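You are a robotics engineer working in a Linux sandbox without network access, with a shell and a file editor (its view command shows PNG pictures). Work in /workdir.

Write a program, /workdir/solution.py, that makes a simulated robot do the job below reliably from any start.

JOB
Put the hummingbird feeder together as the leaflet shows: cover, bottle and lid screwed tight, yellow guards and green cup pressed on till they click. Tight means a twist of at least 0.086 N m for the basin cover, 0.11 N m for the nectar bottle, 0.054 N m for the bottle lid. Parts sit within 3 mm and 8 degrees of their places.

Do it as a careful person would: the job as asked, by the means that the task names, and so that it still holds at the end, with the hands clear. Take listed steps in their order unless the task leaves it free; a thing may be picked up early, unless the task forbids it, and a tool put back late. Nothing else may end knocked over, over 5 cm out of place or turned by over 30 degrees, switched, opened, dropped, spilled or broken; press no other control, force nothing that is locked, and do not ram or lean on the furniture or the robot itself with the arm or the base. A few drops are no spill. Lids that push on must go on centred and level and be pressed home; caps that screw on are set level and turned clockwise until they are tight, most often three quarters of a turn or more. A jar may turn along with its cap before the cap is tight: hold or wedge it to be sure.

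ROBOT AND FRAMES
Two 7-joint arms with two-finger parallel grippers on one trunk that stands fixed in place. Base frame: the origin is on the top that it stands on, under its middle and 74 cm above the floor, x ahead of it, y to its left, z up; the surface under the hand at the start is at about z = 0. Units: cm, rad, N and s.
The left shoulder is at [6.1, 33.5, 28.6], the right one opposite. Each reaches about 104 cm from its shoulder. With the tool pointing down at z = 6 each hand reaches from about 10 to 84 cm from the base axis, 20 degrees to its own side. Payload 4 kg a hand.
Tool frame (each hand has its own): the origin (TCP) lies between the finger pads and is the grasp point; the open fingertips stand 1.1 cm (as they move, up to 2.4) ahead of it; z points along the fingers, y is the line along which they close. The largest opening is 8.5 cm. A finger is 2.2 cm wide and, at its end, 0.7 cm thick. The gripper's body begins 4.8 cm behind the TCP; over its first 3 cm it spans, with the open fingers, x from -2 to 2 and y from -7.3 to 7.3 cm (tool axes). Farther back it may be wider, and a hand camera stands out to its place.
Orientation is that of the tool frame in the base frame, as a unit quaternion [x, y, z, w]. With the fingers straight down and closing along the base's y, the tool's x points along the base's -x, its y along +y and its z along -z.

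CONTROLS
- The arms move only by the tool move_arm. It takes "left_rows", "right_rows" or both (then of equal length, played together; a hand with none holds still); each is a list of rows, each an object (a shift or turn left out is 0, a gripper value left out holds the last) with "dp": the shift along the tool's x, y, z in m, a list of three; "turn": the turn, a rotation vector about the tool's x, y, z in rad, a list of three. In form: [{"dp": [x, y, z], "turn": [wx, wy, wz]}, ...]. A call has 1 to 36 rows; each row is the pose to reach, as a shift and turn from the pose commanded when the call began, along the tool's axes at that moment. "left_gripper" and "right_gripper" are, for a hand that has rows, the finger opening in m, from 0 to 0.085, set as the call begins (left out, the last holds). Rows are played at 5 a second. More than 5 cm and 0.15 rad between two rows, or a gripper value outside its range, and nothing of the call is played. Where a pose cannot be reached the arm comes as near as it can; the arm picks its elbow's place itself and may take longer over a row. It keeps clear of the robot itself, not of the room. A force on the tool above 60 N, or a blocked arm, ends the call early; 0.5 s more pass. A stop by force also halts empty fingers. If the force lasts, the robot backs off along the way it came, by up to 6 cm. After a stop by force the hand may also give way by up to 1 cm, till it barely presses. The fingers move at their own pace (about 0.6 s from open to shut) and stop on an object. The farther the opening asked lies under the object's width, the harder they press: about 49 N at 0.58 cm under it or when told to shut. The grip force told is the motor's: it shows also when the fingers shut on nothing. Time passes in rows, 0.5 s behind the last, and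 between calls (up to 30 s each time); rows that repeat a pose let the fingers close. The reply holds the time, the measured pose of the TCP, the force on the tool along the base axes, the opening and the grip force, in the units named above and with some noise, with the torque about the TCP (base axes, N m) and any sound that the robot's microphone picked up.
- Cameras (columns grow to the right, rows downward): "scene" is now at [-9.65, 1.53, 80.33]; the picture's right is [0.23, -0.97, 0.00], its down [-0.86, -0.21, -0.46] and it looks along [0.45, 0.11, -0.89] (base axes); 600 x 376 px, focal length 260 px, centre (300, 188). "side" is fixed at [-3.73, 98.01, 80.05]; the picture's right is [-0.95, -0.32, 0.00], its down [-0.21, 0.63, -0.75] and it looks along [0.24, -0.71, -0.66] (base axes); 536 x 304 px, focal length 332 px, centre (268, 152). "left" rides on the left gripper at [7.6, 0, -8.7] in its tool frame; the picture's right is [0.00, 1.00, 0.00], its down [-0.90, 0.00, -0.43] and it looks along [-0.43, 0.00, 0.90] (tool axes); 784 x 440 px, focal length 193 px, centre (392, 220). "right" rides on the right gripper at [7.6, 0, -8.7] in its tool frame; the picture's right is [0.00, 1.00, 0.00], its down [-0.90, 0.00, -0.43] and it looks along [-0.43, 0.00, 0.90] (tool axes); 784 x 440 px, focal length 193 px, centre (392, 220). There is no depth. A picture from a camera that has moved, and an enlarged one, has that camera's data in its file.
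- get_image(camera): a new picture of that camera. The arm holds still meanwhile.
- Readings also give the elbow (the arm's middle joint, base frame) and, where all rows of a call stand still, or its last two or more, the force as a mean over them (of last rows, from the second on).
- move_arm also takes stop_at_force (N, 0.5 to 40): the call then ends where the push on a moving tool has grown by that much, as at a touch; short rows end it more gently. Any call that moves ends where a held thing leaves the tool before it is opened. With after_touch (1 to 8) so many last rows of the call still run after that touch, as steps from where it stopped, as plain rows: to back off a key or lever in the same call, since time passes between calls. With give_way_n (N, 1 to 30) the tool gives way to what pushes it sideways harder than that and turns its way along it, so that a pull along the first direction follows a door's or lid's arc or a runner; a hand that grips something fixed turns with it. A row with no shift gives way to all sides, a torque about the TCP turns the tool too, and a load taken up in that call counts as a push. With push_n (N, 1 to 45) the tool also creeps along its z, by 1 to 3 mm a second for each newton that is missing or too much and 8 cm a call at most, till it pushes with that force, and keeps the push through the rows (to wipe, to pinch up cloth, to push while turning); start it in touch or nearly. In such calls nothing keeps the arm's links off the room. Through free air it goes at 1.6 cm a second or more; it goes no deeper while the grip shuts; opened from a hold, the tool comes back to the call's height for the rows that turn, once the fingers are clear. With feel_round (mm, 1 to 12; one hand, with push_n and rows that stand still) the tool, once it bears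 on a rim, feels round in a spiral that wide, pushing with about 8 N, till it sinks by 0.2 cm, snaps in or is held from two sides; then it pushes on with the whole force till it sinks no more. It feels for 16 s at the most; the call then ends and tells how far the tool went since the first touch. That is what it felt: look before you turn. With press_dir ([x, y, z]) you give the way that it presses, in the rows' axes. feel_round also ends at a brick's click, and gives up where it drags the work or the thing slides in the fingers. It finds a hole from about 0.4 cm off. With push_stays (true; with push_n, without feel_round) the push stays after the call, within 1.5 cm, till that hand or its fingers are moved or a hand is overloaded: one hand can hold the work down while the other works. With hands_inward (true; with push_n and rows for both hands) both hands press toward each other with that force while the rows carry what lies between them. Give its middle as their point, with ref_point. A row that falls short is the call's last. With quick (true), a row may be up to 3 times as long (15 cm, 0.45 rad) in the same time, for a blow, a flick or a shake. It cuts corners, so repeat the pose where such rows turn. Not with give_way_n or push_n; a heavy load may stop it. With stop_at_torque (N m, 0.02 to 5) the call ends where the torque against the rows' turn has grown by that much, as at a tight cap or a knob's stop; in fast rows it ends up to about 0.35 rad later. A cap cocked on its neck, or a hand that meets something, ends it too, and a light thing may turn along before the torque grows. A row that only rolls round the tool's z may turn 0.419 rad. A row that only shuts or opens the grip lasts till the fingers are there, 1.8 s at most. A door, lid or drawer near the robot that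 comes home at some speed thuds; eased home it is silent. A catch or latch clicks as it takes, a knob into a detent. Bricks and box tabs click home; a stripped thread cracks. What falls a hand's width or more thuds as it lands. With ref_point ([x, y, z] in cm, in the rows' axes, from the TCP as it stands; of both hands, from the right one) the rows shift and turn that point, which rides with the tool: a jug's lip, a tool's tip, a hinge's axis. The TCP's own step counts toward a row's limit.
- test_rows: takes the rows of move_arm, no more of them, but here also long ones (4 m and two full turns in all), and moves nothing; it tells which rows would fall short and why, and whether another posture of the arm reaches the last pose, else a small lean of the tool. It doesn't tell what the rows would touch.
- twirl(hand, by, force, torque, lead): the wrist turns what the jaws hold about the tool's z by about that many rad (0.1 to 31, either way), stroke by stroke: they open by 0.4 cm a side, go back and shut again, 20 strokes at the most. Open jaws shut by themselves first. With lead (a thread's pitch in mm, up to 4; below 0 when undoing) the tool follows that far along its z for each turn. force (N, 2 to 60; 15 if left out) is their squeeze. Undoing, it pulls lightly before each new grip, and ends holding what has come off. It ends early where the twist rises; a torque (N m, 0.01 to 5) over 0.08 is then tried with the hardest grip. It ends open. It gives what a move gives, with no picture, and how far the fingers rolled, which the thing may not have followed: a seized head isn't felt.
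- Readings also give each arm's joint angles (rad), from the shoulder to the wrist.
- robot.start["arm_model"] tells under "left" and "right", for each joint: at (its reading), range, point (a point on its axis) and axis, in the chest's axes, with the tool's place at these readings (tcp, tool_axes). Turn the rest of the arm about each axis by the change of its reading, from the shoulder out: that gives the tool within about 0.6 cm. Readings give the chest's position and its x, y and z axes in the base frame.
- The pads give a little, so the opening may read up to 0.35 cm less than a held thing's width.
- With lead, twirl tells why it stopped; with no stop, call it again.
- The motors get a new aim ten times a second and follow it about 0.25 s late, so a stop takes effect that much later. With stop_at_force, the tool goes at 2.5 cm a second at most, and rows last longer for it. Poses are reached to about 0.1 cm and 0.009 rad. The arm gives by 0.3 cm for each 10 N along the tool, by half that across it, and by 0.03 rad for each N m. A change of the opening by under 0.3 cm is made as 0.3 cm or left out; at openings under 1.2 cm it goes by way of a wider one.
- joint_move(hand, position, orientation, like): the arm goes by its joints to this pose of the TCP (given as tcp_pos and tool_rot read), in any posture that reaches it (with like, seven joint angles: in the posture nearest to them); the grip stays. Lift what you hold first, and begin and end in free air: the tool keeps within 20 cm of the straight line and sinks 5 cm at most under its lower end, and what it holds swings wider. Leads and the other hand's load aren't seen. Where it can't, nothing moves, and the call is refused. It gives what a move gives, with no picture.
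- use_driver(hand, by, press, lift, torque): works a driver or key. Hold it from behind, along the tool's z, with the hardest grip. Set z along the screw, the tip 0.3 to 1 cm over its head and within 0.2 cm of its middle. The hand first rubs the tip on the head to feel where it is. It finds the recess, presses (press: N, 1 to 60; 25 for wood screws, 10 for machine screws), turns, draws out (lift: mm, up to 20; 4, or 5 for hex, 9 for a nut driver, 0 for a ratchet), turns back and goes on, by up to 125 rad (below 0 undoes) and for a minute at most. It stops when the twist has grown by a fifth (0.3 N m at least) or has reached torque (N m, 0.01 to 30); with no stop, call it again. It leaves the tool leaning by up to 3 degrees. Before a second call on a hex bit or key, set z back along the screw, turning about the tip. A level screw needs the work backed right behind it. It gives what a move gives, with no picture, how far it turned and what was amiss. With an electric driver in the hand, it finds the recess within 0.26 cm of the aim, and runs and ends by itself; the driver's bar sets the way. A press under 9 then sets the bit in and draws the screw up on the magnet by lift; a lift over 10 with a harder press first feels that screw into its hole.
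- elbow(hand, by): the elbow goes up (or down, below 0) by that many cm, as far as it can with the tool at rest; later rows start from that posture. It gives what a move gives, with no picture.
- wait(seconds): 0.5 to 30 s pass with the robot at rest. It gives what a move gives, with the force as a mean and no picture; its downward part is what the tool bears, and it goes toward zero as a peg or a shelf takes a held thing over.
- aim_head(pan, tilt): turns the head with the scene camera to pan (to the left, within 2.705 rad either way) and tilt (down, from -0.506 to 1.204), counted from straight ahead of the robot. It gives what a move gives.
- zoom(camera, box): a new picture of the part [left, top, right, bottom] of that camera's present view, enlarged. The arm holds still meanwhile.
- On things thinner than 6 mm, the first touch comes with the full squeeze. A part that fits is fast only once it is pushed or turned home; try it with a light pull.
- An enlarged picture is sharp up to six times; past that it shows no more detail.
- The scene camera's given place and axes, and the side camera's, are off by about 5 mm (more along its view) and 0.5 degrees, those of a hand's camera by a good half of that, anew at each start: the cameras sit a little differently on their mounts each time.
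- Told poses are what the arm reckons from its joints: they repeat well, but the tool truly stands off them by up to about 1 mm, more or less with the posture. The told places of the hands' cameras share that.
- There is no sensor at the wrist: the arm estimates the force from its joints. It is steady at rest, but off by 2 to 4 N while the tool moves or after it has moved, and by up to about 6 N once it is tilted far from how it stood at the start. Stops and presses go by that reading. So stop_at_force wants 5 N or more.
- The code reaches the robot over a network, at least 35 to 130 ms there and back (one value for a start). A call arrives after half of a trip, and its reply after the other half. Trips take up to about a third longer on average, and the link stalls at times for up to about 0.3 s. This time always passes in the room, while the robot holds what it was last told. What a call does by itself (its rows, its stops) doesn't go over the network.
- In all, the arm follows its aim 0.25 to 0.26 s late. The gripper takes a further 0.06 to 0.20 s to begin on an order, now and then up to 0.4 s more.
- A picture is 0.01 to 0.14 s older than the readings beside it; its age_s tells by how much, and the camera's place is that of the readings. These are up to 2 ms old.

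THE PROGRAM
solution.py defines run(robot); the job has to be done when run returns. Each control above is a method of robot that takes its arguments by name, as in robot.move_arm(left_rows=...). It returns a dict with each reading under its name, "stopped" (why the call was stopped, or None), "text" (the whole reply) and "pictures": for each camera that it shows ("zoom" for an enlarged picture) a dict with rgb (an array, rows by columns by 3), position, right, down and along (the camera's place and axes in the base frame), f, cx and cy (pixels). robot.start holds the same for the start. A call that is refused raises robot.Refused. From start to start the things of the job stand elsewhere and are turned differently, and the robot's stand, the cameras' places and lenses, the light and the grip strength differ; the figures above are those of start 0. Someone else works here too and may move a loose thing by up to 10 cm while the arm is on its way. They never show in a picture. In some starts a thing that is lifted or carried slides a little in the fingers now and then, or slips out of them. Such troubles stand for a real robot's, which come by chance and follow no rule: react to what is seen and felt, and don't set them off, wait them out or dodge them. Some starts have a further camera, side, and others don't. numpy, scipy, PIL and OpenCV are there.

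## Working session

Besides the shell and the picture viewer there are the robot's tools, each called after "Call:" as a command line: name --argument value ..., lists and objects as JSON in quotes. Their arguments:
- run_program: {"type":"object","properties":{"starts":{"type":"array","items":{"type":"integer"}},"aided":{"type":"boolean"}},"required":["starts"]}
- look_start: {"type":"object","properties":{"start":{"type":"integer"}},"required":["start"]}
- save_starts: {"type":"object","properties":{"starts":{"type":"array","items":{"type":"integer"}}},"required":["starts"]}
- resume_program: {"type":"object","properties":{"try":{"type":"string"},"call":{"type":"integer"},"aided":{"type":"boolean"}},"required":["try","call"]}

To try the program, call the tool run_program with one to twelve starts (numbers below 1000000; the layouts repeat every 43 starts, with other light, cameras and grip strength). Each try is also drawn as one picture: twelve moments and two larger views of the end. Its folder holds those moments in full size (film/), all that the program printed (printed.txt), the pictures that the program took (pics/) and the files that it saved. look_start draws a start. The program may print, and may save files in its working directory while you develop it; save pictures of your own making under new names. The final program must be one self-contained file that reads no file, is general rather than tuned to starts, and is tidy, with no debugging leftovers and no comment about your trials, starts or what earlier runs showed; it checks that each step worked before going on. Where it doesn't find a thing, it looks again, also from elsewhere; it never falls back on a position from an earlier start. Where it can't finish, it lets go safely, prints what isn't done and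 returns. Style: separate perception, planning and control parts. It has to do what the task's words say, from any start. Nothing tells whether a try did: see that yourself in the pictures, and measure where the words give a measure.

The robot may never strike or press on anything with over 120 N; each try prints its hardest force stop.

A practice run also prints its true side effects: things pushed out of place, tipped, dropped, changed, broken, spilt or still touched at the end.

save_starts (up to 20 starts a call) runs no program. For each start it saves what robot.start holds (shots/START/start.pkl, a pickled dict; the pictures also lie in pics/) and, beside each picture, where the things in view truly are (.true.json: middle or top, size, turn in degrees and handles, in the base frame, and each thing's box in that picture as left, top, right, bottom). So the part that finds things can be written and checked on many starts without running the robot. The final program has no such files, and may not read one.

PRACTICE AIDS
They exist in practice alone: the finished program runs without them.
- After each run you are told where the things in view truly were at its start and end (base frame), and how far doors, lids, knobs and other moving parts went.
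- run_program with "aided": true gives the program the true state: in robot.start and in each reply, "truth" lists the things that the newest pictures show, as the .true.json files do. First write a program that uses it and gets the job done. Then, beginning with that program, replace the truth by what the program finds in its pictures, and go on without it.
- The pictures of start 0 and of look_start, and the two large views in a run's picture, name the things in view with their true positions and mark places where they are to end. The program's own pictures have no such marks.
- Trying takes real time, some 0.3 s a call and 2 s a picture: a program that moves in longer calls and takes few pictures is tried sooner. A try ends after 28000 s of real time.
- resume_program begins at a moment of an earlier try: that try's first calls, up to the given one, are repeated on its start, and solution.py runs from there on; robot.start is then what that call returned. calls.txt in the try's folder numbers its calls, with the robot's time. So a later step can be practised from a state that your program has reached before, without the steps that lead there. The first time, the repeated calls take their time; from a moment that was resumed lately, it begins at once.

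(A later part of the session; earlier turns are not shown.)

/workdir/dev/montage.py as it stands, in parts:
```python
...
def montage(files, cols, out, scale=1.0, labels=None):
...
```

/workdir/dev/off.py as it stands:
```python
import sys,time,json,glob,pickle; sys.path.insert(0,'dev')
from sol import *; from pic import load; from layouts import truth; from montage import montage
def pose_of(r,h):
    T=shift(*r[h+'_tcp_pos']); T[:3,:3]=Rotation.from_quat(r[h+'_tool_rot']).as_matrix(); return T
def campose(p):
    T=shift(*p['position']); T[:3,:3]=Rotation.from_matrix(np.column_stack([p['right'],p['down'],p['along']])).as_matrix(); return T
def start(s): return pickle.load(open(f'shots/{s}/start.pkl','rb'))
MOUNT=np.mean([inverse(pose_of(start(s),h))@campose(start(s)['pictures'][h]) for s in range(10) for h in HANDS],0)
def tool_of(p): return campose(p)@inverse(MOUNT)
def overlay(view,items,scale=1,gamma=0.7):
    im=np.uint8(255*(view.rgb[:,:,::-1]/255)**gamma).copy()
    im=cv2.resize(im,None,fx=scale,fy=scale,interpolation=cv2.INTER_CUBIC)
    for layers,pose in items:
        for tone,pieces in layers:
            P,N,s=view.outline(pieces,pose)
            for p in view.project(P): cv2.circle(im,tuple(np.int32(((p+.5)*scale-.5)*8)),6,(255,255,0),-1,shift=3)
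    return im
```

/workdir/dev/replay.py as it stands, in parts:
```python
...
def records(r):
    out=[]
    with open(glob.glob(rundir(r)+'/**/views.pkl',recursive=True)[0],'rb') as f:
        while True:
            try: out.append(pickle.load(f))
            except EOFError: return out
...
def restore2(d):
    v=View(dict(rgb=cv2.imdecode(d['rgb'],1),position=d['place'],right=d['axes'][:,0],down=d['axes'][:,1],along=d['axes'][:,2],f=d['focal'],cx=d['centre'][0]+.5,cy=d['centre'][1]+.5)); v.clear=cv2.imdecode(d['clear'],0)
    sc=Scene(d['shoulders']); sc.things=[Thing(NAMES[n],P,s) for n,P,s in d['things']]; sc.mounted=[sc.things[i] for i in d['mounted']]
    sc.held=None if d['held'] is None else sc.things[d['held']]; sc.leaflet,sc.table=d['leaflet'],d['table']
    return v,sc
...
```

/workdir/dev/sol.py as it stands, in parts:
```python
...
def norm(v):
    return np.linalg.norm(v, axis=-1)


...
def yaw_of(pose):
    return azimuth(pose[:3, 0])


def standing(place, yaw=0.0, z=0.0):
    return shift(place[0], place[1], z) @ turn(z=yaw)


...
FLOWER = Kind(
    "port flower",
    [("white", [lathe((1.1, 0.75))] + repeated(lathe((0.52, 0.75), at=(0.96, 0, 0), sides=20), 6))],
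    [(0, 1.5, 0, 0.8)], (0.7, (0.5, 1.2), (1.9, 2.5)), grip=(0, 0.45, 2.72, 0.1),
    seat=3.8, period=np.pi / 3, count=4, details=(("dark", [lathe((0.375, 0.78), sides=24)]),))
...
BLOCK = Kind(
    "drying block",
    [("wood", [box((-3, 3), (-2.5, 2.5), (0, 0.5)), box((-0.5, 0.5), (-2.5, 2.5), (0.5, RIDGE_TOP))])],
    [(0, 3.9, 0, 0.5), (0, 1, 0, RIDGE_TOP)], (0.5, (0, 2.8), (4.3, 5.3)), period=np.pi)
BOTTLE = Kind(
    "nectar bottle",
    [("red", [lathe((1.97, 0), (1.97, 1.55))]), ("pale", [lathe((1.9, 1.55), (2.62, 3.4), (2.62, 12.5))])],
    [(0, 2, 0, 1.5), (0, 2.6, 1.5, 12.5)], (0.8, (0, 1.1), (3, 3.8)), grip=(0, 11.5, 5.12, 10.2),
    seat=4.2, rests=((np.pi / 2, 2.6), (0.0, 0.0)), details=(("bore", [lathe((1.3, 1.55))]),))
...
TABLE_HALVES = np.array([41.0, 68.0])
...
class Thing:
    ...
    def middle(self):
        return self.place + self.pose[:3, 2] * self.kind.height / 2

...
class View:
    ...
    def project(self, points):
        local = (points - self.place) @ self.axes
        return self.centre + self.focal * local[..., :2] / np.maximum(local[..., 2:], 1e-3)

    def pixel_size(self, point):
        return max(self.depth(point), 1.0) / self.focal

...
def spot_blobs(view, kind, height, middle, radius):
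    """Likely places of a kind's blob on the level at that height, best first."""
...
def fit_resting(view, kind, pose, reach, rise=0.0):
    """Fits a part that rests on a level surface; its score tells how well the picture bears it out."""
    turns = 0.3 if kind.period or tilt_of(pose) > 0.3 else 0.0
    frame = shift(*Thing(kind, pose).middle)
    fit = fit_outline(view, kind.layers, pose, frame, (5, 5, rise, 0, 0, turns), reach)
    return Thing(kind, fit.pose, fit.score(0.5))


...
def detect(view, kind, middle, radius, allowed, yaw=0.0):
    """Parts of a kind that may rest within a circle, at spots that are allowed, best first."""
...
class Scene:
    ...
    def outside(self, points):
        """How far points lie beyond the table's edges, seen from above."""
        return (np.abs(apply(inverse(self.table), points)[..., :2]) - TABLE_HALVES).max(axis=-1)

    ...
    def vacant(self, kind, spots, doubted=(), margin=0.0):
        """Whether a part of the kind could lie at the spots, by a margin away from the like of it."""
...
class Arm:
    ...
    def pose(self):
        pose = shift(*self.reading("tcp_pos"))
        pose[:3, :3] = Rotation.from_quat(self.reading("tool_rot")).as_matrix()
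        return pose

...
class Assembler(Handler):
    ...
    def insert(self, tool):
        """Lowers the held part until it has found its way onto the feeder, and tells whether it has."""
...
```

```bash
cd /workdir && cat src/60*.py; cat dev/log.py dev/build.sh dev/show.sh dev/mkresume.py dev/ed.py
```

```text
# ======================================================================================
# Control: putting the feeder together
# ======================================================================================

ATTEMPTS = 6
# With this push the basin holds on the table against well over the twist asked for.
SCREW_PUSH = {COVER: 15, BOTTLE: 15, LID: 12}
# The elbow swings out as the tool rolls, so a stroke goes only this far forward and back.
ROLL_SPAN = {1: 3.6, -1: 1.3}
TEST_STROKE = 0.65
PRESS_FORCES = (16, 22, 29, 36)


class Assembler(Handler):
    """Puts the parts onto the feeder and checks each."""

    def __init__(self, link):
        super().__init__(link)
        self.rolled = 0.0

    @property
    def underside(self):
        return (self.arm.pose @ inverse(self.grasp))[2, 3]

    def at_height(self, tool, height):
        return shift(z=height - (tool @ inverse(self.grasp))[2, 3]) @ tool

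    def begin(self):
        for hand in HANDS:
            self.eyes.calibrate(hand)
        if self.overviews:
            self.scene.find_furniture(self.overviews)
        self.search()

    def choose_loose(self, kind):
        if not self.scene.loose(kind):
            self.search()
        if not self.scene.loose(kind):
            raise Trouble(f"the {kind.name} is nowhere to be seen")
        return min(self.scene.loose(kind), key=lambda thing: norm(thing.place - self.arm.pose[:3, 3]))

    def place_basin(self):
        basin = self.choose_loose(BASIN)
        move = self.take(basin, lambda: self.planner.clear_basin(basin))
        if move:
            self.set_down(move.goal)
        else:
            self.visit(basin)
        self.scene.mounted.append(basin)

    def look_at_feeder(self, radius=7.5):
        scene = self.scene
        return self.eyes.look(self.arm.hand, scene.site + 2 * UP, radius, 5)

    def line_up(self):
        """Brings the held part beside its seat, measures both in one picture, and returns the
        tool's pose with the part over the seat, at the table's level."""
        arm, scene = self.arm, self.scene
        thing = scene.held
        fitting = FITTINGS[thing.kind]
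        for _ in range(4):
            tool = self.planner.delivery(arm.hand, thing, self.grasp, scene.seats(thing.kind), fitting, arm.opening)
            if tool is None:
                raise Trouble(f"the {thing.kind.name} can't be held over the feeder")
            seat = (tool @ inverse(self.grasp))[:3, 3]
            self.travel(fitting.lookout(tool))
            self.sight_feeder()
            now = min(scene.seats(thing.kind), key=lambda place: norm(place - seat))
            if norm(now - seat) < 2:
                return over_seat(now, self.grasp, yaw_of(tool))
        raise Trouble("the feeder doesn't stay in place")

    def sight_feeder(self):
        """Measures the feeder and the held part beside it."""
        scene, thing, hand = self.scene, self.scene.held, self.arm.hand
        tower = scene.fitted(BOTTLE) + scene.fitted(LID)
        space = [lathe((9 if tower else 7, 1.5), (6, 6.5), at=scene.site)]
        view = self.eyes.frame(hand, np.vstack(space + [apply(t.pose, t.kind.surface) for t in tower + [thing]]))
        if not scene.track_feeder(view.without(tower + [thing], 0.01)):
            view = self.eyes.look(hand, scene.site, 22)
            if not scene.track_feeder(view.without([thing], 0.01)):
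                raise Trouble("the feeder is not where it was")
        if tower and not scene.track_top(view.without([thing], 0.01)):
            raise Trouble(f"the top of the {tower[-1].kind.name} doesn't show")
        red = [t for t in scene.mounted if t.kind.layers[0][0] == thing.kind.layers[0][0] == "red"]
        if not self.check_grasp(view.without(red, 0.004)):
            raise Trouble(f"the {thing.kind.name} isn't where it was between the fingers")
        if tilt_of(self.grasp @ turn(x=np.pi)) > 0.06:
            raise Trouble(f"the {thing.kind.name} has tipped in the fingers")

    def insert(self, tool):
        """Lowers the held part until it has found its way onto the feeder, and tells whether it has."""
        arm, kind = self.arm, self.scene.held.kind
        fitting = FITTINGS[kind]
        arm.glide(self.at_height(tool, fitting.rim + LOOK_GAP))
        arm.settle(self.at_height(tool, fitting.rim + 0.35), inverse(self.grasp)[2, 3])
        if kind is SEAL:
            self.slip_seal_on()
            return True
        arm.feel_to(self.at_height(arm.pose, fitting.landing), 0.2, 6)
        if self.underside > fitting.landing + 0.25:
            arm.stay(4, push_n=9, **({"feel_round": fitting.feel} if fitting.feel else {}))
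            arm.ease_off()
        if self.underside > fitting.landing + 0.25:
            arm.glide(self.at_height(tool, fitting.rim + LOOK_GAP), 0.6)
            return False
        return True

    def slip_seal_on(self):
        """Rests the squeezed seal on the neck and lets it spring round as it goes down."""
        arm = self.arm
        arm.glide(self.at_height(arm.pose, FITTINGS[SEAL].rim - 0.15), 0.25)
        arm.play(np.outer(0.07 * np.arange(1, 5), np.eye(6)[2]), opening=3.45)
        arm.feel_to(self.at_height(arm.pose, SEAL.seat + 0.45), 0.2, 5)
        if self.underside > SEAL.seat + 0.8:
            arm.stay(3, push_n=8, feel_round=2)
            arm.ease_off()

    def press_home(self, clicks):
        for force in PRESS_FORCES:
            if self.link.clicks == clicks:
                self.arm.stay(5, push_n=force)
        self.arm.ease_off()
        if self.link.clicks == clicks:
            raise Trouble(f"the {self.scene.held.kind.name} doesn't click")

    def roll_room(self, way):
        return min(self.arm.kinematics.roll_room(self.arm.joints, way), ROLL_SPAN[way] - way * self.rolled)

    def stroke(self, angle):
        """Screws the held part on by an angle, with a push that keeps the feeder on the table.
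        Tells whether the twist stopped it."""
        arm, thing = self.arm, self.scene.held
        stopped = arm.roll(angle, 0.2, pause=2, push_n=SCREW_PUSH[thing.kind], stop_at_torque=0.8)
        arm.ease_off()
        self.rolled += angle
        thing.pose = arm.pose @ inverse(self.grasp)
        return stopped

    def reach_back(self, angle):
        """Takes the part anew, turned back far enough for a stroke of up to that angle."""
        arm, thing = self.arm, self.scene.held
        arm.grip(opening_for(thing.kind))
        arm.glide(over_seat(thing.place, self.grasp @ shift(*inverse(self.grasp)[:2, 3]), yaw_of(arm.pose)))
        back = min(self.roll_room(-1), angle + 0.3 - self.roll_room(1))
        arm.roll(-back, 0.35)
        self.rolled -= back
        self.squeeze(thing.kind)
        self.grasp = inverse(thing.pose) @ arm.pose

    def ring_turn(self):
        return self.scene.track_ring(self.look_at_feeder(9.5).without([self.scene.held], 0.004))

    def screw_home(self):
        """Turns the held part until the whole feeder turns along against the table's friction."""
        kind = self.scene.held.kind
        left, self.rolled = FITTINGS[kind].thread, 0.0
        for _ in range(20):
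            if self.roll_room(1) < np.clip(left, TEST_STROKE, 2):
                self.reach_back(max(left, 0) + 3 * TEST_STROKE)
            if left > 0.1:
                angle = min(left, self.roll_room(1))
                left = 0.0 if self.stroke(angle) else left - angle
                continue
            before, stopped, after = self.ring_turn(), self.stroke(TEST_STROKE), self.ring_turn()
            if stopped or None not in (before, after) and after < -TEST_STROKE / 2:
                if self.underside > kind.seat + 0.25:
                    raise Trouble(f"the {kind.name} has jammed in its thread")
                return
        raise Trouble(f"the {kind.name} doesn't get tight")

    def mount(self, kind):
        scene, fitting = self.scene, FITTINGS[kind]
        self.fetch(self.choose_loose(kind))
        thing, clicks = scene.held, self.link.clicks
        if not (self.insert(self.line_up()) or self.insert(self.line_up())):
            raise Trouble(f"the {kind.name} doesn't find its way onto the feeder")
        if fitting.clicks:
            self.press_home(clicks)
        if fitting.thread:
            self.screw_home()
        self.let_go(4.5)
        thing.pose = standing(thing.place, yaw_of(thing.pose), kind.seat)
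        self.inspect(thing)

    def inspect(self, thing):
        """Checks that a part sits in its place on the feeder, and takes it in."""
        scene, kind = self.scene, thing.kind
        view = self.look_at_feeder(9.5 if kind is RING else 7.5)
        if kind in (COVER, BOTTLE, LID):
            scene.add_to_feeder(thing)
            scene.track_feeder(view.without(scene.fitted(BOTTLE) + scene.fitted(LID), 0.01), turned=True)
            return
        scene.track_feeder(view.without([thing] * (kind is not RING) + scene.fitted(BOTTLE) + scene.fitted(LID)))
        seat = min(scene.seats(kind), key=lambda place: norm(place - thing.place))
        found = fit_resting(view, kind, standing(seat, yaw_of(thing.pose), kind.seat), 0.5)
        thing.pose = found.pose
        if found.score < GOOD_SCORE or norm((found.place - seat)[:2]) > 0.3:
            scene.things.remove(thing)
            raise Trouble(f"the {kind.name} doesn't sit in its place")
        scene.add_to_feeder(thing)

    def persist(self, step, *arguments):
        """Tries a step again, with the hand emptied first, until it works."""
        for _ in range(ATTEMPTS):
            try:
                if self.scene.held:
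                    self.put_away()
                return step(*arguments)
            except Trouble as trouble:
                last = trouble
        raise last


def run(robot):
    assembler = Assembler(Link(robot))
    try:
        assembler.persist(assembler.begin)
        assembler.persist(assembler.place_basin)
        for kind in FITTINGS:
            while len(assembler.scene.fitted(kind)) < kind.count:
                assembler.persist(assembler.mount, kind)
    except Trouble as trouble:
        undone = [kind.name for kind in FITTINGS if len(assembler.scene.fitted(kind)) < kind.count]
        print(f"Not done: {', '.join(undone)}; {trouble}.")
    try:
        assembler.persist(assembler.park, *HANDS)
    except Trouble as trouble:
        print(f"The hands are not clear: {trouble}.")
# ---- dev logging (not part of the final program) ----
import time as _time, functools as _ft, traceback as _tb
np.set_printoptions(precision=2, suppress=True, linewidth=200)
_L = {'link': None, 'n': 0, 'depth': 0, 'inupd': 0}
def _say(*a):
    l = _L['link']
    print('%4d %6.1f' % (_L['n'], l.readings['t'] if l else 0), ' ' * _L['depth'], *a, flush=True)
def _truth(name, near):
    c = [t for t in _L['link'].readings.get('truth', []) if t['name'] == name]
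    if not c: return ''
    t = min(c, key=lambda t: norm(np.array(t['centre'][:2]) - near[:2]))
    return 'TRUE %s y%s t%s z%s' % (t['centre'][:2], t['yaw'], t['tilt'], t['foot_top_z'])
def _th(t): return '%s %s z%.2f y%.0f t%.1f s%.2f %s' % (t.kind.name.split()[-1], t.middle[:2], t.place[2], np.degrees(yaw_of(t.pose)), np.degrees(tilt_of(t.pose)), t.score, _truth(t.kind.name, t.middle))
def _fmt(v):
    if isinstance(v, Thing): return _th(v)
    if isinstance(v, Kind): return v.name
    if isinstance(v, Move): return 'Move(%s c%.1f lean%.0f goal %s)' % (v.hand, v.cost, np.degrees(lean_of(v.grasp)), None if v.goal is None else v.goal[:3, 3])
    if isinstance(v, np.ndarray) and v.shape == (4, 4): return 'P(%s y%.0f)' % (v[:3, 3], np.degrees(yaw_of(v)))
    if isinstance(v, (list, tuple)) and v and isinstance(v[0], Thing): return '\n        '.join([''] + [_th(t) for t in v])
    if isinstance(v, (View, Arm)) or callable(v): return ''
    if isinstance(v, float): return '%.2f' % v
    return str(v)
def _wrap(owner, name, pre=True, post=True, extra=None):
    f = getattr(owner, name) if owner else globals()[name]
    @_ft.wraps(f)
    def g(*a, **k):
        args = a[1:] if owner else a
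        if pre: _say('>', name, *[_fmt(v) for v in args]); _L['depth'] += 1
        t0 = _time.process_time()
        if name == 'update': _L['inupd'] = 1
        if name.startswith('track'): _L['best'] = 0
        try: r = f(*a, **k)
        except Trouble as e:
            if not getattr(e, 'said', 0): _say('!! TROUBLE', name, e); e.said = 1; _L.setdefault('troubles', []).append('%d %s' % (_L['n'], e))
            raise
        finally:
            if pre: _L['depth'] -= 1
            if name == 'update': _L['inupd'] = 0
        if name == 'fit_resting': _L['best'] = max(_L.get('best', 0), r.score)
        if post and not (name == 'seek' and (not r or _L['inupd'])): _say('<', name, _fmt(r), extra(a, r) if extra else '', '(%.1fs cpu)' % (_time.process_time() - t0) if _time.process_time() - t0 > 1 else '')
        return r
    setattr(owner, name, g) if owner else globals().__setitem__(name, g)
_call = Link.call
def _lcall(self, control, **k):
    _L['link'] = self; _L['n'] += 1
    try: r = _call(self, control, **k)
    except Trouble as e: _say('REFUSED', e); raise
    for h in HANDS:
        if h + '_rows' in k or (control == 'joint_move' and k['hand'] == h):
            o = {a.replace(h + '_', ''): round(b, 4) for a, b in k.items() if a not in (h + '_rows', 'position', 'orientation', 'like', 'hand')}
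            skip = ('t:', 'left_', 'right_', 'chest', 'head', 'left joints allow', 'right joints allow')
            s = ' | '.join(l for l in r['text'].split('\n') if l and not l.startswith(skip))
            _say('  .', h[0], 'J' if control == 'joint_move' else '%dr' % len(k[h + '_rows']), o or '', r[h + '_tcp_pos'], 'F', r[h + '_ft_force'], 'Tz', r[h + '_torque'][2], 'w', r[h + '_grip_width'], 'g', r[h + '_grasp_force'], 'q3,7', r[h + '_joint angles'][2], r[h + '_joint angles'][6], s[:170])
    return r
Link.call = _lcall
for _n in ('mount', 'fetch', 'set_down', 'put_away', 'search', 'visit', 'close_on', 'insert', 'press_home', 'screw_home', 'sight_feeder', 'confirm', 'lose'): _wrap(Assembler, _n, post=False)
_wrap(Assembler, 'inspect', extra=lambda a, r: _th(a[1]))
_wrap(Assembler, 'line_up')
_wrap(Scene, 'seek', pre=False)
_wrap(Scene, 'update', pre=False, extra=lambda a, r: 'missing %s' % [k.name for k in a[0].missing()])
_wrap(Scene, 'track_feeder', pre=False, extra=lambda a, r: _th((a[0].fitted(COVER) or a[0].mounted)[0]) + ' best %.2f' % _L['best'])
_wrap(Scene, 'track_top', pre=False, extra=lambda a, r: _th(a[0].mounted[-1]) + ' best %.2f' % _L['best'])
_wrap(None, 'fit_resting', pre=False, post=False)
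_wrap(Scene, 'track_ring', pre=False, extra=lambda a, r: _th(a[0].fitted(RING)[0]) + ' best %.2f' % _L['best'])
_wrap(Planner, 'next_move', pre=False); _wrap(Planner, 'clear_basin', pre=False)
_wrap(None, 'fit_held', pre=False, extra=lambda a, r: 'in tool %s was %s rot %s' % ((inverse(a[2]) @ r.pose)[:3, 3], inverse(a[3])[:3, 3], np.degrees(rotation_vector(inverse(a[2]) @ r.pose @ a[3]))))
_wrap(None, 'fit_pads', pre=False); _wrap(None, 'find_leaflet', pre=False); _wrap(None, 'find_table', pre=False); _wrap(Scene, 'survey', pre=False, extra=lambda a, r: ' '.join('%s%s%.1f' % (t.kind.name.split()[-1][:4], t.middle[:2].round(), t.score) for t in a[0].things if t not in a[0].mounted) + ' missing %s' % [k.name for k in a[0].missing()])
import pickle as _pk
_L['zooms'] = 0; _L['views'] = 0
_zoom = Eyes.zoom
def _lzoom(self, *a): _L['zooms'] += 1; return _zoom(self, *a)
Eyes.zoom = _lzoom
_view_of = Eyes.view_of
def _lview(self, camera, picture):
    v = _view_of(self, camera, picture); sc = self.scene; A = _L['asm']
    if not _L['link']: return v
    d = dict(n=_L['n'], camera=camera, last_zoom=_L['zooms'], shape=v.clear.shape, place=v.place, axes=v.axes, focal=v.focal, centre=v.centre,
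             clear=cv2.imencode('.png', v.clear)[1], rgb=cv2.imencode('.png', np.uint8(np.clip(picture['rgb'], 0, 255)))[1], things=[(t.kind.name, t.pose.copy(), t.score) for t in sc.things], mounted=[sc.things.index(t) for t in sc.mounted if t in sc.things],
             held=sc.things.index(sc.held) if sc.held else None, leaflet=sc.leaflet, table=sc.table, shoulders=sc.shoulders, grasp=A.grasp, mounts=self.mounts, width=A.width, hand=A.arm.hand,
             arms={h: (a.pose, a.joints, a.opening) for h, a in self.arms.items()}, truth=_L['link'].readings.get('truth'))
    with open('views.pkl', 'ab') as f: _pk.dump(d, f)
    return v
Eyes.view_of = _lview
_init = Assembler.__init__
def _linit(self, link):
    _L['asm'] = self; _init(self, link)
    s = dict(link.readings); s['pictures'] = {c: {**p, 'rgb': p['rgb'].shape} for c, p in s['pictures'].items()}
    _pk.dump(s, open('start_small.pkl', 'wb'))
Assembler.__init__ = _linit
_run = run
def run(robot):
    try: _run(robot)
    except Exception: print(_tb.format_exc()[-1500:])
    print(' ' * 3000); print('TROUBLES', _L.get('troubles', [])[:12]); print('END calls', _L['n'], 't', _L['link'].readings['t'], 'mounted', len(_L['asm'].scene.mounted))
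#!/bin/bash
cd /workdir; cat src/*.py > solution.py; cp solution.py dev/sol.py
if [ -n "$1" ]; then printf '\n\n' >> solution.py; cat "$@" >> solution.py; fi
python3 -m py_compile solution.py
#!/bin/bash
# show.sh run[_start] from to [width] : log lines of calls from..to
r=${1%_*}; s='*'; [[ $1 == *_* ]] && s=${1#*_}
f=$(ls -d /workdir/runs/$(printf %03d $r)_start$s | head -1)/printed.txt
awk -v a=$2 -v b=$3 '{ if ($1 ~ /^[0-9]+$/) n=$1; if (n>=a && n<=b && NF) print }' $f | sed -E 's/  +/ /g; s/stopped in row/stop r/; s/the commanded pose is now the measured one//; s/\(left hand\)|\(right hand\)//; s/^ ?([0-9]+) [0-9.]+ /\1 /; s/'"'"'//g; s/stop_at_force/saf/; s/stop_at_torque/sat/; s/, /,/g; s/ q3,7 [-0-9.]+ [-0-9.]+//' | cut -c1-${4:-200}
"""mkresume.py RUN CALL [extra.py]: solution.py that goes on from the state recorded at that call."""
import sys,subprocess,base64,zlib; sys.path.insert(0,'dev')
from replay import *
r,n=sys.argv[1],int(sys.argv[2])
R=records(r); d=dict([d for d in R if d['n']<=n][-1]); later=[x for x in R if x['n']>n]
if later and not later[0]['held'] is not None and d['held'] is None: d.update({k:later[0][k] for k in ('things','mounted')})
d.pop('clear'); d.pop('truth')
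f=glob.glob(rundir(r)+'/**/start_small.pkl',recursive=True)
if f: s=pickle.load(open(f[0],'rb'))
else:
    s=start(int(rundir(r).split('start')[1])%43); s['pictures']={c:{**p,'rgb':p['rgb'].shape} for c,p in s['pictures'].items()}
    d.update(mounts={'left':np.array([7.71,-0.051,-9.021]),'right':np.array([7.499,-0.278,-8.808])},width=None,hand='left')
s.pop('truth',None)
def plain(x):
    if isinstance(x,np.ndarray): return x.tolist()
    if isinstance(x,np.generic): return x.item()
    if isinstance(x,dict): return {k:plain(v) for k,v in x.items()}
    if isinstance(x,(list,tuple)): return [plain(v) for v in x]
    return x
open('dev/_resume.py','w').write('''
_S, _D = %r, %r
_linit2 = Assembler.__init__
def _rinit(self, link):
    link.readings = {**_S, 'pictures': {c: {**p, 'rgb': np.zeros(p['rgb'], np.uint8)} for c, p in _S['pictures'].items()}}
    _linit2(self, link); _L['n'] = %d
    link.call('wait', seconds=0.5); sc = self.scene; N = {k.name: k for k in KINDS}
    sc.things = [Thing(N[n], np.array(P), s) for n, P, s in _D['things']]; sc.mounted = [sc.things[i] for i in _D['mounted']]
    sc.leaflet, sc.area = np.array(_D['leaflet']), np.array(_D['area']); self.eyes.mounts = {h: np.array(m) for h, m in _D['mounts'].items()}
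    self.arm = self.arms[_D['hand']]
    if _D['held'] is not None: sc.held, self.grasp, self.width = sc.things[_D['held']], np.array(_D['grasp']), _D['width']
Assembler.__init__ = _rinit
Assembler.begin = lambda self: None
_pb = Assembler.place_basin
Assembler.place_basin = lambda self: None if self.scene.mounted else _pb(self)
'''%(plain(s),plain(d),n))
subprocess.run(['dev/build.sh','dev/log.py','dev/_resume.py',*sys.argv[3:]])
print(rundir(r), 'mounted',len(d['mounted']),'held',d['held'])
def sub(f,a,b,n=1):
    f=f if '/' in f else [g for g in __import__('glob').glob('/workdir/src/%s*.py'%f)][0]
    s=open(f).read(); assert s.count(a)>=1,(f,a); assert n==0 or s.count(a)==1,('many',f,a); open(f,'w').write(s.replace(a,b))
```

```bash
cd /workdir && ls runs | tail -14; for s in 3 5 34; do echo == $s; grep -n "press_home" -A7 runs/052_start$s/printed.txt | grep -E "push_n|press_home" | sed -E 's/  +/ /g; s/q3,7 [-0-9.]+ [-0-9.]+//' | cut -c1-170 | head -36; done
```

```text
050_start1
050_start22
050_start3
050_start34
050_start5
050_start8
051_start44
051_start48
052_start1
052_start22
052_start3
052_start34
052_start5
052_start8
== 3
305: 282 544.5 > press_home 0
306- 283 546.3 . l 5r {'push_n': 16} [47.86, 2.12, 7.43] F [-3.0, 2.8, 14.9] Tz -0.04 w 1.47 g 29.8  
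307- 284 548.0 . l 5r {'push_n': 22} [47.89, 2.1, 7.23] F [-5.1, 2.9, 19.1] Tz -0.02 w 1.47 g 30.0  
308- 285 549.7 . l 5r {'push_n': 29} [47.89, 2.1, 6.97] F [-3.1, 5.9, 27.1] Tz 0.0 w 1.47 g 28.7  heard: snap
309- 286 551.1 . l 3r {'push_n': 3} [47.91, 2.09, 6.98] F [-0.2, -2.4, 3.1] Tz -0.01 w 1.47 g 28.6  
343: 304 578.8 > press_home 1
344- 305 580.5 . l 5r {'push_n': 16} [51.38, -3.28, 7.39] F [-3.5, 1.7, 15.6] Tz 0.02 w 1.47 g 36.3  
345- 306 582.2 . l 5r {'push_n': 22} [51.41, -3.35, 7.27] F [-5.3, 3.3, 22.6] Tz -0.05 w 1.47 g 35.8  heard: snap
346- 307 583.5 . l 3r {'push_n': 3} [51.4, -3.14, 7.28] F [3.4, -0.5, 4.3] Tz -0.07 w 1.47 g 36.1  
379: 324 613.6 > press_home 2
380- 325 615.3 . l 5r {'push_n': 16} [52.66, 5.64, 7.35] F [-5.0, 2.9, 14.7] Tz 0.1 w 1.44 g 31.6  
381- 326 617.0 . l 5r {'push_n': 22} [52.71, 5.63, 7.32] F [-7.2, 4.3, 21.4] Tz 0.08 w 1.44 g 31.8  
382- 327 618.7 . l 5r {'push_n': 29} [52.77, 5.54, 6.98] F [-4.8, 2.6, 25.8] Tz -0.03 w 1.44 g 30.8  
383- 328 620.5 . l 5r {'push_n': 36} [52.9, 5.51, 6.97] F [-7.1, 5.0, 38.1] Tz 0.0 w 1.44 g 31.2  
384- 329 621.8 . l 3r {'push_n': 3} [52.81, 5.54, 7.0] F [1.8, -0.5, 6.4] Tz -0.04 w 1.44 g 31.0  
385: 329 621.8 !! TROUBLE press_home the bee guard doesn't click
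428: 352 662.3 > press_home 2
429- 353 664.0 . l 5r {'push_n': 16} [52.64, 5.67, 7.37] F [-2.3, 2.4, 16.2] Tz -0.07 w 1.44 g 35.1  
430- 354 665.7 . l 5r {'push_n': 22} [52.68, 5.66, 7.36] F [-4.3, 3.5, 21.5] Tz -0.07 w 1.44 g 35.3  
431- 355 667.4 . l 5r {'push_n': 29} [52.73, 5.63, 7.29] F [-5.3, 3.8, 28.7] Tz -0.06 w 1.44 g 34.9  
432- 356 669.1 . l 5r {'push_n': 36} [52.74, 5.57, 6.94] F [-8.0, 3.6, 35.7] Tz -0.09 w 1.47 g 35.6  
433- 357 670.5 . l 3r {'push_n': 3} [52.6, 5.65, 6.97] F [1.0, -1.0, 2.5] Tz -0.1 w 1.47 g 34.8  
434: 357 670.5 !! TROUBLE press_home the bee guard doesn't click
474: 377 705.7 > press_home 2
475- 378 707.5 . l 5r {'push_n': 16} [52.57, 5.89, 7.39] F [-3.9, 1.1, 15.5] Tz 0.03 w 1.47 g 34.7  
476- 379 709.2 . l 5r {'push_n': 22} [52.63, 5.88, 7.37] F [-5.9, 2.3, 22.3] Tz 0.02 w 1.47 g 35.0  
477- 380 710.9 . l 5r {'push_n': 29} [52.64, 5.86, 7.3] F [-6.9, 2.8, 28.4] Tz -0.03 w 1.47 g 35.5  
478- 381 712.6 . l 5r {'push_n': 36} [52.68, 5.78, 6.95] F [-9.5, 4.5, 36.5] Tz -0.15 w 1.47 g 35.3  
479- 382 713.9 . l 3r {'push_n': 3} [52.58, 5.89, 6.96] F [2.5, -0.6, 4.1] Tz -0.05 w 1.47 g 35.2  
480: 382 713.9 !! TROUBLE press_home the bee guard doesn't click
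522: 404 752.6 > press_home 2
523- 405 754.3 . l 5r {'push_n': 16} [52.52, 6.01, 7.41] F [-0.8, 1.1, 16.0] Tz 0.05 w 1.47 g 34.8  
524- 406 756.0 . l 5r {'push_n': 22} [52.58, 5.99, 7.39] F [-2.6, 2.1, 21.3] Tz 0.05 w 1.47 g 35.0  
525- 407 757.7 . l 5r {'push_n': 29} [52.6, 5.98, 7.34] F [-3.5, 2.8, 28.3] Tz 0.05 w 1.47 g 35.0  
526- 408 759.4 . l 5r {'push_n': 36} [52.64, 5.93, 6.93] F [-7.2, 5.1, 35.3] Tz -0.01 w 1.47 g 35.2  
527- 409 760.8 . l 3r {'push_n': 3} [52.57, 5.98, 6.97] F [1.4, 0.8, 5.2] Tz -0.03 w 1.47 g 35.2  
== 5
290: 270 648.0 > press_home 0
291- 271 649.8 . r 5r {'push_n': 16} [30.58, 23.19, 7.45] F [-2.0, -2.9, 15.5] Tz 0.07 w 1.44 g 39.1  
292- 272 651.5 . r 5r {'push_n': 22} [30.56, 23.27, 7.37] F [-3.6, -4.7, 21.9] Tz 0.06 w 1.44 g 39.3  
293- 273 653.3 . r 5r {'push_n': 29} [30.49, 23.43, 7.02] F [-4.6, -6.5, 27.3] Tz 0.01 w 1.44 g 38.0  
294- 274 655.0 . r 5r {'push_n': 36} [30.51, 23.52, 7.01] F [-5.6, -8.3, 35.8] Tz -0.01 w 1.44 g 38.2  
295- 275 656.4 . r 3r {'push_n': 3} [30.65, 23.33, 7.06] F [0.0, 2.5, 4.5] Tz 0.01 w 1.44 g 37.5  
296: 275 656.4 !! TROUBLE press_home the bee guard doesn't click
340: 298 690.7 > press_home 0
341- 299 692.5 . r 5r {'push_n': 16} [30.58, 23.29, 7.44] F [-3.6, -2.5, 16.9] Tz 0.05 w 1.44 g 35.0  
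342- 300 694.2 . r 5r {'push_n': 22} [30.56, 23.37, 7.37] F [-4.0, -3.1, 21.5] Tz 0.03 w 1.44 g 34.6  
343- 301 695.9 . r 5r {'push_n': 29} [30.55, 23.44, 7.02] F [-6.2, -6.2, 29.9] Tz 0.05 w 1.44 g 34.4  
344- 302 697.6 . r 5r {'push_n': 36} [30.58, 23.53, 6.99] F [-5.3, -6.0, 35.4] Tz 0.02 w 1.44 g 33.8  
345- 303 699.0 . r 3r {'push_n': 3} [30.64, 23.4, 7.05] F [-0.8, 3.8, 5.6] Tz 0.05 w 1.44 g 33.9  
346: 303 699.0 !! TROUBLE press_home the bee guard doesn't click
389: 325 731.5 > press_home 0
390- 326 733.3 . r 5r {'push_n': 16} [30.63, 23.37, 7.42] F [-2.8, -4.0, 15.5] Tz -0.01 w 1.44 g 43.8  
391- 327 735.0 . r 5r {'push_n': 22} [30.63, 23.48, 7.39] F [-4.0, -5.5, 22.2] Tz 0.01 w 1.44 g 43.7  
392- 328 736.8 . r 5r {'push_n': 29} [30.58, 23.57, 7.22] F [-5.9, -4.8, 28.5] Tz -0.02 w 1.44 g 43.5  heard: snap
393- 329 738.1 . r 3r {'push_n': 3} [30.67, 23.51, 7.24] F [-1.1, 4.2, 3.5] Tz -0.02 w 1.44 g 43.1  
451: 360 794.4 > press_home 1
452- 361 796.3 . r 5r {'push_n': 16} [31.98, 17.55, 7.44] F [-1.1, -4.5, 16.0] Tz -0.01 w 1.47 g 44.1  
453- 362 798.1 . r 5r {'push_n': 22} [32.01, 17.59, 7.43] F [-2.1, -6.5, 22.6] Tz 0.0 w 1.47 g 43.7  
454- 363 799.8 . r 5r {'push_n': 29} [32.12, 17.73, 7.01] F [-2.5, -6.0, 24.4] Tz -0.06 w 1.47 g 43.9  
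455- 364 801.5 . r 5r {'push_n': 36} [32.15, 17.79, 6.97] F [-3.8, -8.8, 35.6] Tz -0.02 w 1.47 g 43.6  
456- 365 802.8 . r 3r {'push_n': 3} [32.1, 17.73, 7.02] F [2.1, 3.1, 5.0] Tz -0.07 w 1.47 g 42.8  
457: 365 802.8 !! TROUBLE press_home the bee guard doesn't click
498: 386 834.7 > press_home 1
499- 387 836.5 . r 5r {'push_n': 16} [31.89, 17.54, 7.43] F [-1.9, -4.1, 16.0] Tz -0.03 w 1.47 g 43.5  
500- 388 838.2 . r 5r {'push_n': 22} [31.92, 17.59, 7.42] F [-1.4, -4.2, 20.3] Tz -0.03 w 1.47 g 43.1  
501- 389 839.9 . r 5r {'push_n': 29} [32.04, 17.7, 7.01] F [-2.7, -4.5, 26.5] Tz -0.01 w 1.44 g 42.0  
502- 390 841.6 . r 5r {'push_n': 36} [32.09, 17.75, 6.98] F [-3.3, -7.5, 35.4] Tz -0.03 w 1.44 g 42.2  
503- 391 843.0 . r 3r {'push_n': 3} [32.0, 17.65, 7.03] F [2.0, 2.7, 2.5] Tz -0.03 w 1.44 g 41.8  
504: 391 843.0 !! TROUBLE press_home the bee guard doesn't click
546: 413 875.8 > press_home 1
547- 414 877.5 . r 5r {'push_n': 16} [31.84, 17.52, 7.45] F [-1.2, -4.7, 15.9] Tz 0.04 w 1.44 g 34.8  
548- 415 879.3 . r 5r {'push_n': 22} [31.87, 17.56, 7.38] F [-2.0, -5.5, 21.3] Tz 0.03 w 1.44 g 35.0  
== 34
277: 254 616.6 > press_home 0
278- 255 618.3 . l 5r {'push_n': 16} [42.95, 47.59, 7.38] F [-4.0, -0.4, 16.1] Tz -0.08 w 1.48 g 38.7  
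279- 256 620.1 . l 5r {'push_n': 22} [42.96, 47.58, 7.23] F [-4.7, 0.4, 21.7] Tz -0.01 w 1.48 g 38.1  heard: snap
280- 257 621.4 . l 3r {'push_n': 3} [42.93, 47.6, 7.24] F [-0.5, 3.6, 2.5] Tz -0.03 w 1.48 g 37.9  
313: 273 651.4 > press_home 1
314- 274 653.1 . l 5r {'push_n': 16} [36.95, 49.35, 7.42] F [-4.0, 3.1, 16.2] Tz -0.08 w 1.48 g 40.6  
315- 275 654.8 . l 5r {'push_n': 22} [36.97, 49.36, 7.39] F [-3.8, 2.3, 20.7] Tz -0.09 w 1.45 g 40.4  
316- 276 656.5 . l 5r {'push_n': 29} [37.01, 49.38, 6.97] F [-2.6, 0.3, 26.1] Tz -0.05 w 1.45 g 39.6  
317- 277 658.2 . l 5r {'push_n': 36} [37.03, 49.4, 6.96] F [-4.7, -0.8, 36.6] Tz -0.07 w 1.45 g 39.1  
318- 278 659.6 . l 3r {'push_n': 3} [36.99, 49.38, 7.02] F [2.2, 2.5, 3.4] Tz -0.02 w 1.45 g 39.6  
319: 278 659.6 !! TROUBLE press_home the bee guard doesn't click
363: 302 699.2 > press_home 1
364- 303 700.9 . l 5r {'push_n': 16} [38.39, 55.39, 7.59] F [-4.6, -1.0, 16.4] Tz -0.02 w 1.48 g 31.5  
365- 304 702.7 . l 5r {'push_n': 22} [38.39, 55.41, 7.37] F [-3.9, -0.4, 20.1] Tz -0.1 w 1.48 g 31.6  
366- 305 704.4 . l 5r {'push_n': 29} [38.39, 55.5, 6.98] F [-6.3, -1.9, 29.4] Tz -0.12 w 1.48 g 31.5  
367- 306 706.2 . l 5r {'push_n': 36} [38.43, 55.49, 6.97] F [-7.2, -1.6, 35.7] Tz -0.11 w 1.48 g 32.3  
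368- 307 707.5 . l 3r {'push_n': 3} [38.43, 55.41, 7.02] F [-0.6, 1.7, 3.1] Tz -0.1 w 1.48 g 31.6  
369: 307 707.5 !! TROUBLE press_home the bee guard doesn't click
411: 329 749.4 > press_home 1
412- 330 751.2 . l 5r {'push_n': 16} [36.77, 49.36, 7.36] F [-2.3, 2.3, 15.4] Tz 0.04 w 1.45 g 39.7  
413- 331 752.9 . l 5r {'push_n': 22} [36.78, 49.36, 7.35] F [-3.4, 1.6, 22.5] Tz 0.04 w 1.45 g 39.9  
414- 332 754.6 . l 5r {'push_n': 29} [36.85, 49.41, 6.99] F [-4.2, 1.4, 25.0] Tz 0.01 w 1.45 g 40.3  
415- 333 756.3 . l 5r {'push_n': 36} [36.88, 49.42, 6.94] F [-6.1, 0.1, 34.4] Tz -0.02 w 1.45 g 39.6  
416- 334 757.6 . l 3r {'push_n': 3} [36.83, 49.39, 7.0] F [0.4, 2.8, 2.4] Tz -0.02 w 1.45 g 39.1  
417: 334 757.6 !! TROUBLE press_home the bee guard doesn't click
458: 355 793.0 > press_home 1
459- 356 794.7 . l 5r {'push_n': 16} [38.16, 55.33, 7.4] F [-4.3, 0.2, 16.2] Tz -0.07 w 1.45 g 32.4  
460- 357 796.4 . l 5r {'push_n': 22} [38.18, 55.35, 7.37] F [-4.3, 0.6, 21.7] Tz -0.04 w 1.45 g 32.3  
461- 358 798.1 . l 5r {'push_n': 29} [38.19, 55.4, 6.97] F [-5.8, -0.8, 29.2] Tz -0.02 w 1.45 g 32.0  
462- 359 799.9 . l 5r {'push_n': 36} [38.21, 55.45, 6.96] F [-6.8, -1.4, 35.5] Tz -0.02 w 1.45 g 31.2  
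463- 360 801.2 . l 3r {'push_n': 3} [38.16, 55.35, 7.0] F [0.5, 3.0, 2.4] Tz 0.01 w 1.45 g 31.6  
464: 360 801.2 !! TROUBLE press_home the bee guard doesn't click
506: 382 841.1 > press_home 1
507- 383 842.8 . l 5r {'push_n': 16} [36.7, 49.21, 7.34] F [-1.4, 0.6, 14.2] Tz 0.24 w 1.45 g 39.6  
508- 384 844.5 . l 5r {'push_n': 22} [36.68, 49.22, 7.34] F [-2.7, 1.2, 21.1] Tz 0.24 w 1.45 g 39.9  
509- 385 846.2 . l 5r {'push_n': 29} [36.73, 49.27, 7.0] F [-4.4, 0.8, 24.7] Tz 0.24 w 1.45 g 39.7  
```

```bash
cd /workdir && cat dev/replay.py | head -70; dev/show.sh 52_1 0 40 420 | grep -v "^[0-9]* \. " | head -30
```

```text
import sys; sys.path.insert(0,'dev')
from off import *
NAMES={k.name:k for k in KINDS}
def rundir(r):
    r,_,s=str(r).partition("_"); return glob.glob("runs/%03d_start%s"%(int(r),s or "*"))[0]
@__import__('functools').lru_cache(None)
def records(r):
    out=[]
    with open(glob.glob(rundir(r)+'/**/views.pkl',recursive=True)[0],'rb') as f:
        while True:
            try: out.append(pickle.load(f))
            except EOFError: return out
def restore(r,d):
    """view, scene of a record"""
    if 'rgb' in d: return restore2(d)
    Z=sorted(glob.glob(rundir(r)+'/pics/*_zoom.png'),key=lambda f:int(f.split('/')[-1].split('_')[0])); k=d['last_zoom']+len(Z)-records(r)[-1]['last_zoom']
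    p=load(Z[k-1])
    if p['rgb'].shape[:2]!=d['shape']:
        t=[load(f)['rgb'] for f in Z[k-4:k]]; p['rgb']=np.vstack([np.hstack(t[:2]),np.hstack(t[2:])])
    v=View(p); v.place,v.axes,v.focal,v.centre=d['place'],d['axes'],d['focal'],d['centre']; v.clear=cv2.imdecode(d['clear'],0)
    sc=Scene(d['shoulders']); sc.things=[Thing(NAMES[n],P,s) for n,P,s in d['things']]; sc.mounted=[sc.things[i] for i in d['mounted']]
    sc.held=None if d['held'] is None else sc.things[d['held']]; sc.leaflet,sc.table=d['leaflet'],np.load('shots/%d/table.npy'%(int(rundir(r).split('start')[1])%43))
    return v,sc
def restore2(d):
    v=View(dict(rgb=cv2.imdecode(d['rgb'],1),position=d['place'],right=d['axes'][:,0],down=d['axes'][:,1],along=d['axes'][:,2],f=d['focal'],cx=d['centre'][0]+.5,cy=d['centre'][1]+.5)); v.clear=cv2.imdecode(d['clear'],0)
    sc=Scene(d['shoulders']); sc.things=[Thing(NAMES[n],P,s) for n,P,s in d['things']]; sc.mounted=[sc.things[i] for i in d['mounted']]
    sc.held=None if d['held'] is None else sc.things[d['held']]; sc.leaflet,sc.table=d['leaflet'],d['table']
    return v,sc
def at(r,n):
    d=[d for d in records(r) if d['n']<=n][-1]; return (*restore(r,d),d)
def draw(v,things,scale=1):
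    im=overlay(v,[(t.kind.layers,t.pose) for t in things],scale)
    m=cv2.resize(v.clear,None,fx=scale,fy=scale,interpolation=cv2.INTER_NEAREST)==0
    im[m]=(im[m]*0.75+np.array([0,50,0])*0.8).astype(np.uint8); return im
if __name__=='__main__':
    r=sys.argv[1]; ims=[]; ns=[int(a) for a in sys.argv[4:]]
    for n in ns:
        v,sc,d=at(r,n); im=draw(v,sc.things); ims.append(cv2.resize(im,(784,int(784*im.shape[0]/im.shape[1])),interpolation=cv2.INTER_AREA))
    montage(ims,int(sys.argv[2]),'view/m.png',float(sys.argv[3]),labels=ns)
1 < fit_pads [-0.2 -0.09 0.58] 
2 < fit_pads [-0.41 0.08 0.44] 
2 < find_leaflet P([46.06 51.76 0. ] y-8) (11.9s cpu)
2 < find_table P([27. 28. 0.] y-0) (1.8s cpu)
2 > search
9 < find_table P([27. 28. 0.] y-0) (1.5s cpu)
25 < survey None ring[30. 46.]1.8 basi[18. 28.]1.3 cove[20. 71.]0.9 lid[31. 1.]1.3 bott[ 26. -15.]1.2 moat[52. -3.]1.1 ring[44. 17.]0.8 flow[35. 22.]1.8 flow[30. 20.]1.8 flow[35. 32.]1.7 guar[34. 16.]1.8 guar[ 35. -15.]1.3 guar[ 34. -24.]1.3 guar[17. 16.]0.9 missing [drying block,port flower] (10.8s cpu)
31 < survey None ring[30. 46.]2.5 basi[18. 27.]2.1 cove[20. 71.]1.6 lid[31. 1.]2.1 bott[ 26. -15.]1.5 moat[52. -3.]1.8 bloc[43. 16.]2.1 flow[35. 21.]2.5 flow[29. 21.]2.5 flow[34. 32.]2.5 guar[34. 16.]2.5 guar[ 35. -15.]2.1 guar[ 34. -24.]1.6 guar[17. 16.]1.6 missing [seal ring,port flower] (4.9s cpu)
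37 < survey None ring[30. 46.]2.9 basi[18. 28.]2.5 cove[20. 71.]1.6 lid[31. 1.]2.5 bott[ 26. -15.]1.9 moat[52. -3.]2.3 bloc[43. 16.]2.8 flow[34. 32.]2.9 flow[29. 21.]2.7 flow[35. 22.]2.3 flow[ 16. -11.]0.6 guar[34. 16.]3.0 guar[ 35. -15.]2.5 guar[ 35. -24.]2.1 guar[17. 17.]2.1 missing [seal ring] (5.3s cpu)
```

```bash
cd /workdir && cat > /tmp/a.py <<'E'
import sys; sys.path.insert(0,'dev')
from replay import *
R=records('52_1')
for i,d in enumerate(R[:14]): print(i,d['n'],d['camera'],d['shape'])
V=[restore2(d) for d in R[4:8]]
ims=[]
for (v,sc),d in zip(V,R[4:8]):
    for p in ((43,16,0.5),(15.8,-11.4,0.5)):
        c=v.project(np.array([p]))[0]; r=int(8/v.pixel_size(np.array(p)))
        im=cv2.getRectSubPix(np.uint8(v.rgb),(2*r,2*r),tuple(map(float,c))); m=cv2.getRectSubPix(v.clear*255,(2*r,2*r),tuple(map(float,c)))<128
        im[m]=im[m]//2
        ims.append(cv2.resize(im,(240,240)))
    for k,p in ((BLOCK,(43,16,0)),(FLOWER,(15.8,-11.4,0))):
        print(d['camera'],k.name,[(t.middle.round(1),round(t.score,2)) for t in detect(v,k,np.array(p,float),5,lambda s:np.ones(len(s),bool))][:3])
montage(ims,4,'view/m.png',1)
E
python3 /tmp/a.py
```

```text
0 6 scene (376, 600)
1 7 left (440, 784)
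2 8 right (440, 784)
3 9 side (304, 536)
4 13 scene (752, 1126)
5 17 left (708, 1568)
6 21 right (880, 1411)
7 25 side (608, 1045)
8 27 scene (376, 600)
9 31 scene (752, 1083)
10 33 scene (376, 600)
11 37 scene (707, 1200)
12 39 left (440, 784)
13 40 scene (376, 600)
scene drying block [(array([43.3, 16.3,  0.6]), 0.48)]
scene port flower [(array([ 15.5, -10.7,   0.4]), 1.0)]
left drying block [(array([43.9, 15.7,  0.6]), 0.4)]
left port flower []
right drying block [(array([42.7, 14.9,  0.6]), 0.48)]
right port flower [(array([ 15.9, -11.8,   0.4]), 1.0)]
side drying block [(array([43.9, 15.9,  0.6]), 0.6)]
side port flower [(array([ 19.2, -14.1,   0.4]), 0.17), (array([ 17.8, -10.7,   0.4]), 0.0)]
```

View /workdir/view/m.png

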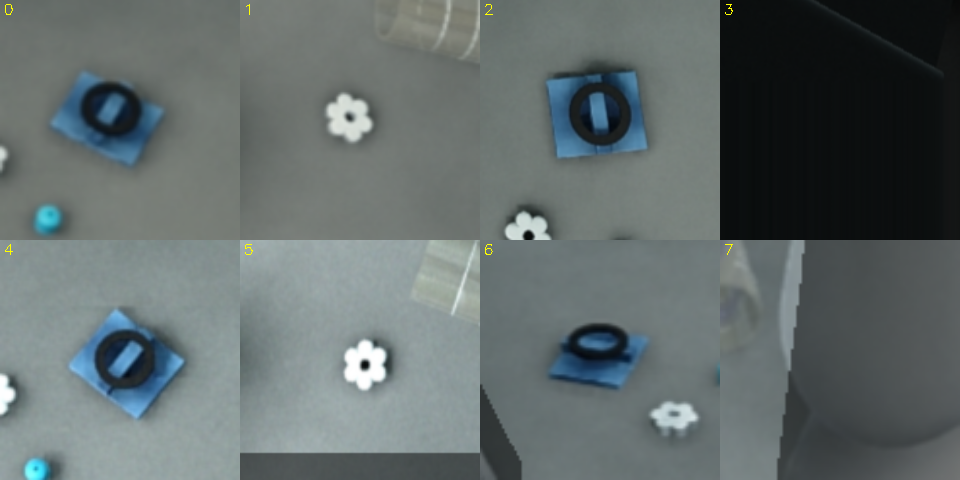

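```bash
cd /workdir && cat > /tmp/a.py <<'E'
import sys; sys.path.insert(0,'dev')
from replay import *
R=records('52_1')
V=[restore2(d) for d in R[4:8]]
sc=restore2(R[8])[1]
print([(t.kind.name,t.middle.round(1)) for t in sc.things if t.kind is BOTTLE], [t.pose[:3,2] for t in sc.things if t.kind is BOTTLE])
print(sc.vacant(FLOWER,np.array([[15.8,-11.4,0.7]])), sc.outside(np.array([[15.8,-11.4,0.7]])))
for v,_ in V:
    sp=spot_blobs(v,FLOWER,0.7,sc.table[:3,3],norm(TABLE_HALVES)); print(len(sp),sp[:14,:2].round(0).tolist())
    sp=spot_blobs(v,BLOCK,0.5,np.array([43,16,0.]),8); print(sp)
    for y in np.arange(0,np.pi,0.3):
        t=fit_resting(v,BLOCK,standing((43.3,16.2),y),0.8); print('%.1f:%.0f,%.2f'%(y,np.degrees(yaw_of(t.pose)),t.score),end=' ')
    print()
E
python3 /tmp/a.py
```

```text
[('nectar bottle', array([ 25.6, -14.7,   2.6]))] [array([-3.99266169e-01,  9.16835059e-01,  2.22044605e-16])]
[ True] [-28.57846865]
180 [[18.0, 73.0], [18.0, 71.0], [30.0, 99.0], [34.0, 107.0], [35.0, 22.0], [34.0, 32.0], [15.0, -11.0], [29.0, 21.0], [15.0, 35.0], [22.0, 29.0], [33.0, 57.0], [30.0, 55.0], [26.0, 44.0], [20.0, 42.0]]
[[42.5 16.7  0.5]]
0.0:5,0.48 0.3:6,0.48 0.6:22,0.38 0.9:45,0.37 1.2:95,0.96 1.5:95,0.96 1.8:96,0.96 2.1:96,0.96 2.4:141,0.38 2.7:152,0.37 3.0:-175,0.48 
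121 [[66.0, 50.0], [66.0, 43.0], [65.0, 40.0], [67.0, 55.0], [65.0, 37.0], [67.0, 58.0], [64.0, 29.0], [68.0, 62.0], [68.0, 65.0], [69.0, 66.0], [69.0, 68.0], [36.0, 21.0], [29.0, 20.0], [35.0, 31.0]]
[[43.3 15.9  0.5]]
0.0:-8,0.27 0.3:19,0.28 0.6:20,0.28 0.9:55,0.20 1.2:95,1.00 1.5:95,1.00 1.8:95,1.00 2.1:95,1.00 2.4:130,0.21 2.7:170,0.27 3.0:172,0.29 
240 [[66.0, -29.0], [35.0, 20.0], [34.0, 31.0], [29.0, 20.0], [16.0, -12.0], [27.0, -19.0], [66.0, -38.0], [41.0, -47.0], [52.0, -4.0], [66.0, -25.0], [32.0, 42.0], [28.0, 49.0], [30.0, 1.0], [18.0, 34.0]]
[[43.3 15.1  0.5]]
0.0:6,0.47 0.3:6,0.45 0.6:20,0.38 0.9:51,0.30 1.2:95,1.00 1.5:95,1.00 1.8:95,1.00 2.1:95,1.00 2.4:134,0.33 2.7:166,0.33 3.0:171,0.39 
145 [[13.0, 21.0], [21.0, 23.0], [15.0, 18.0], [84.0, -15.0], [29.0, 20.0], [36.0, 20.0], [35.0, 31.0], [11.0, 27.0], [19.0, 16.0], [80.0, 64.0], [28.0, 50.0], [40.0, 43.0], [40.0, 44.0], [29.0, 43.0]]
[[43.3 15.9  0.5]
 [35.3 14.3  0.5]]
0.0:5,0.58 0.3:19,0.67 0.6:20,0.69 0.9:89,0.68 1.2:95,0.96 1.5:95,0.96 1.8:96,0.96 2.1:96,0.95 2.4:137,0.47 2.7:177,0.51 3.0:-175,0.58 
```

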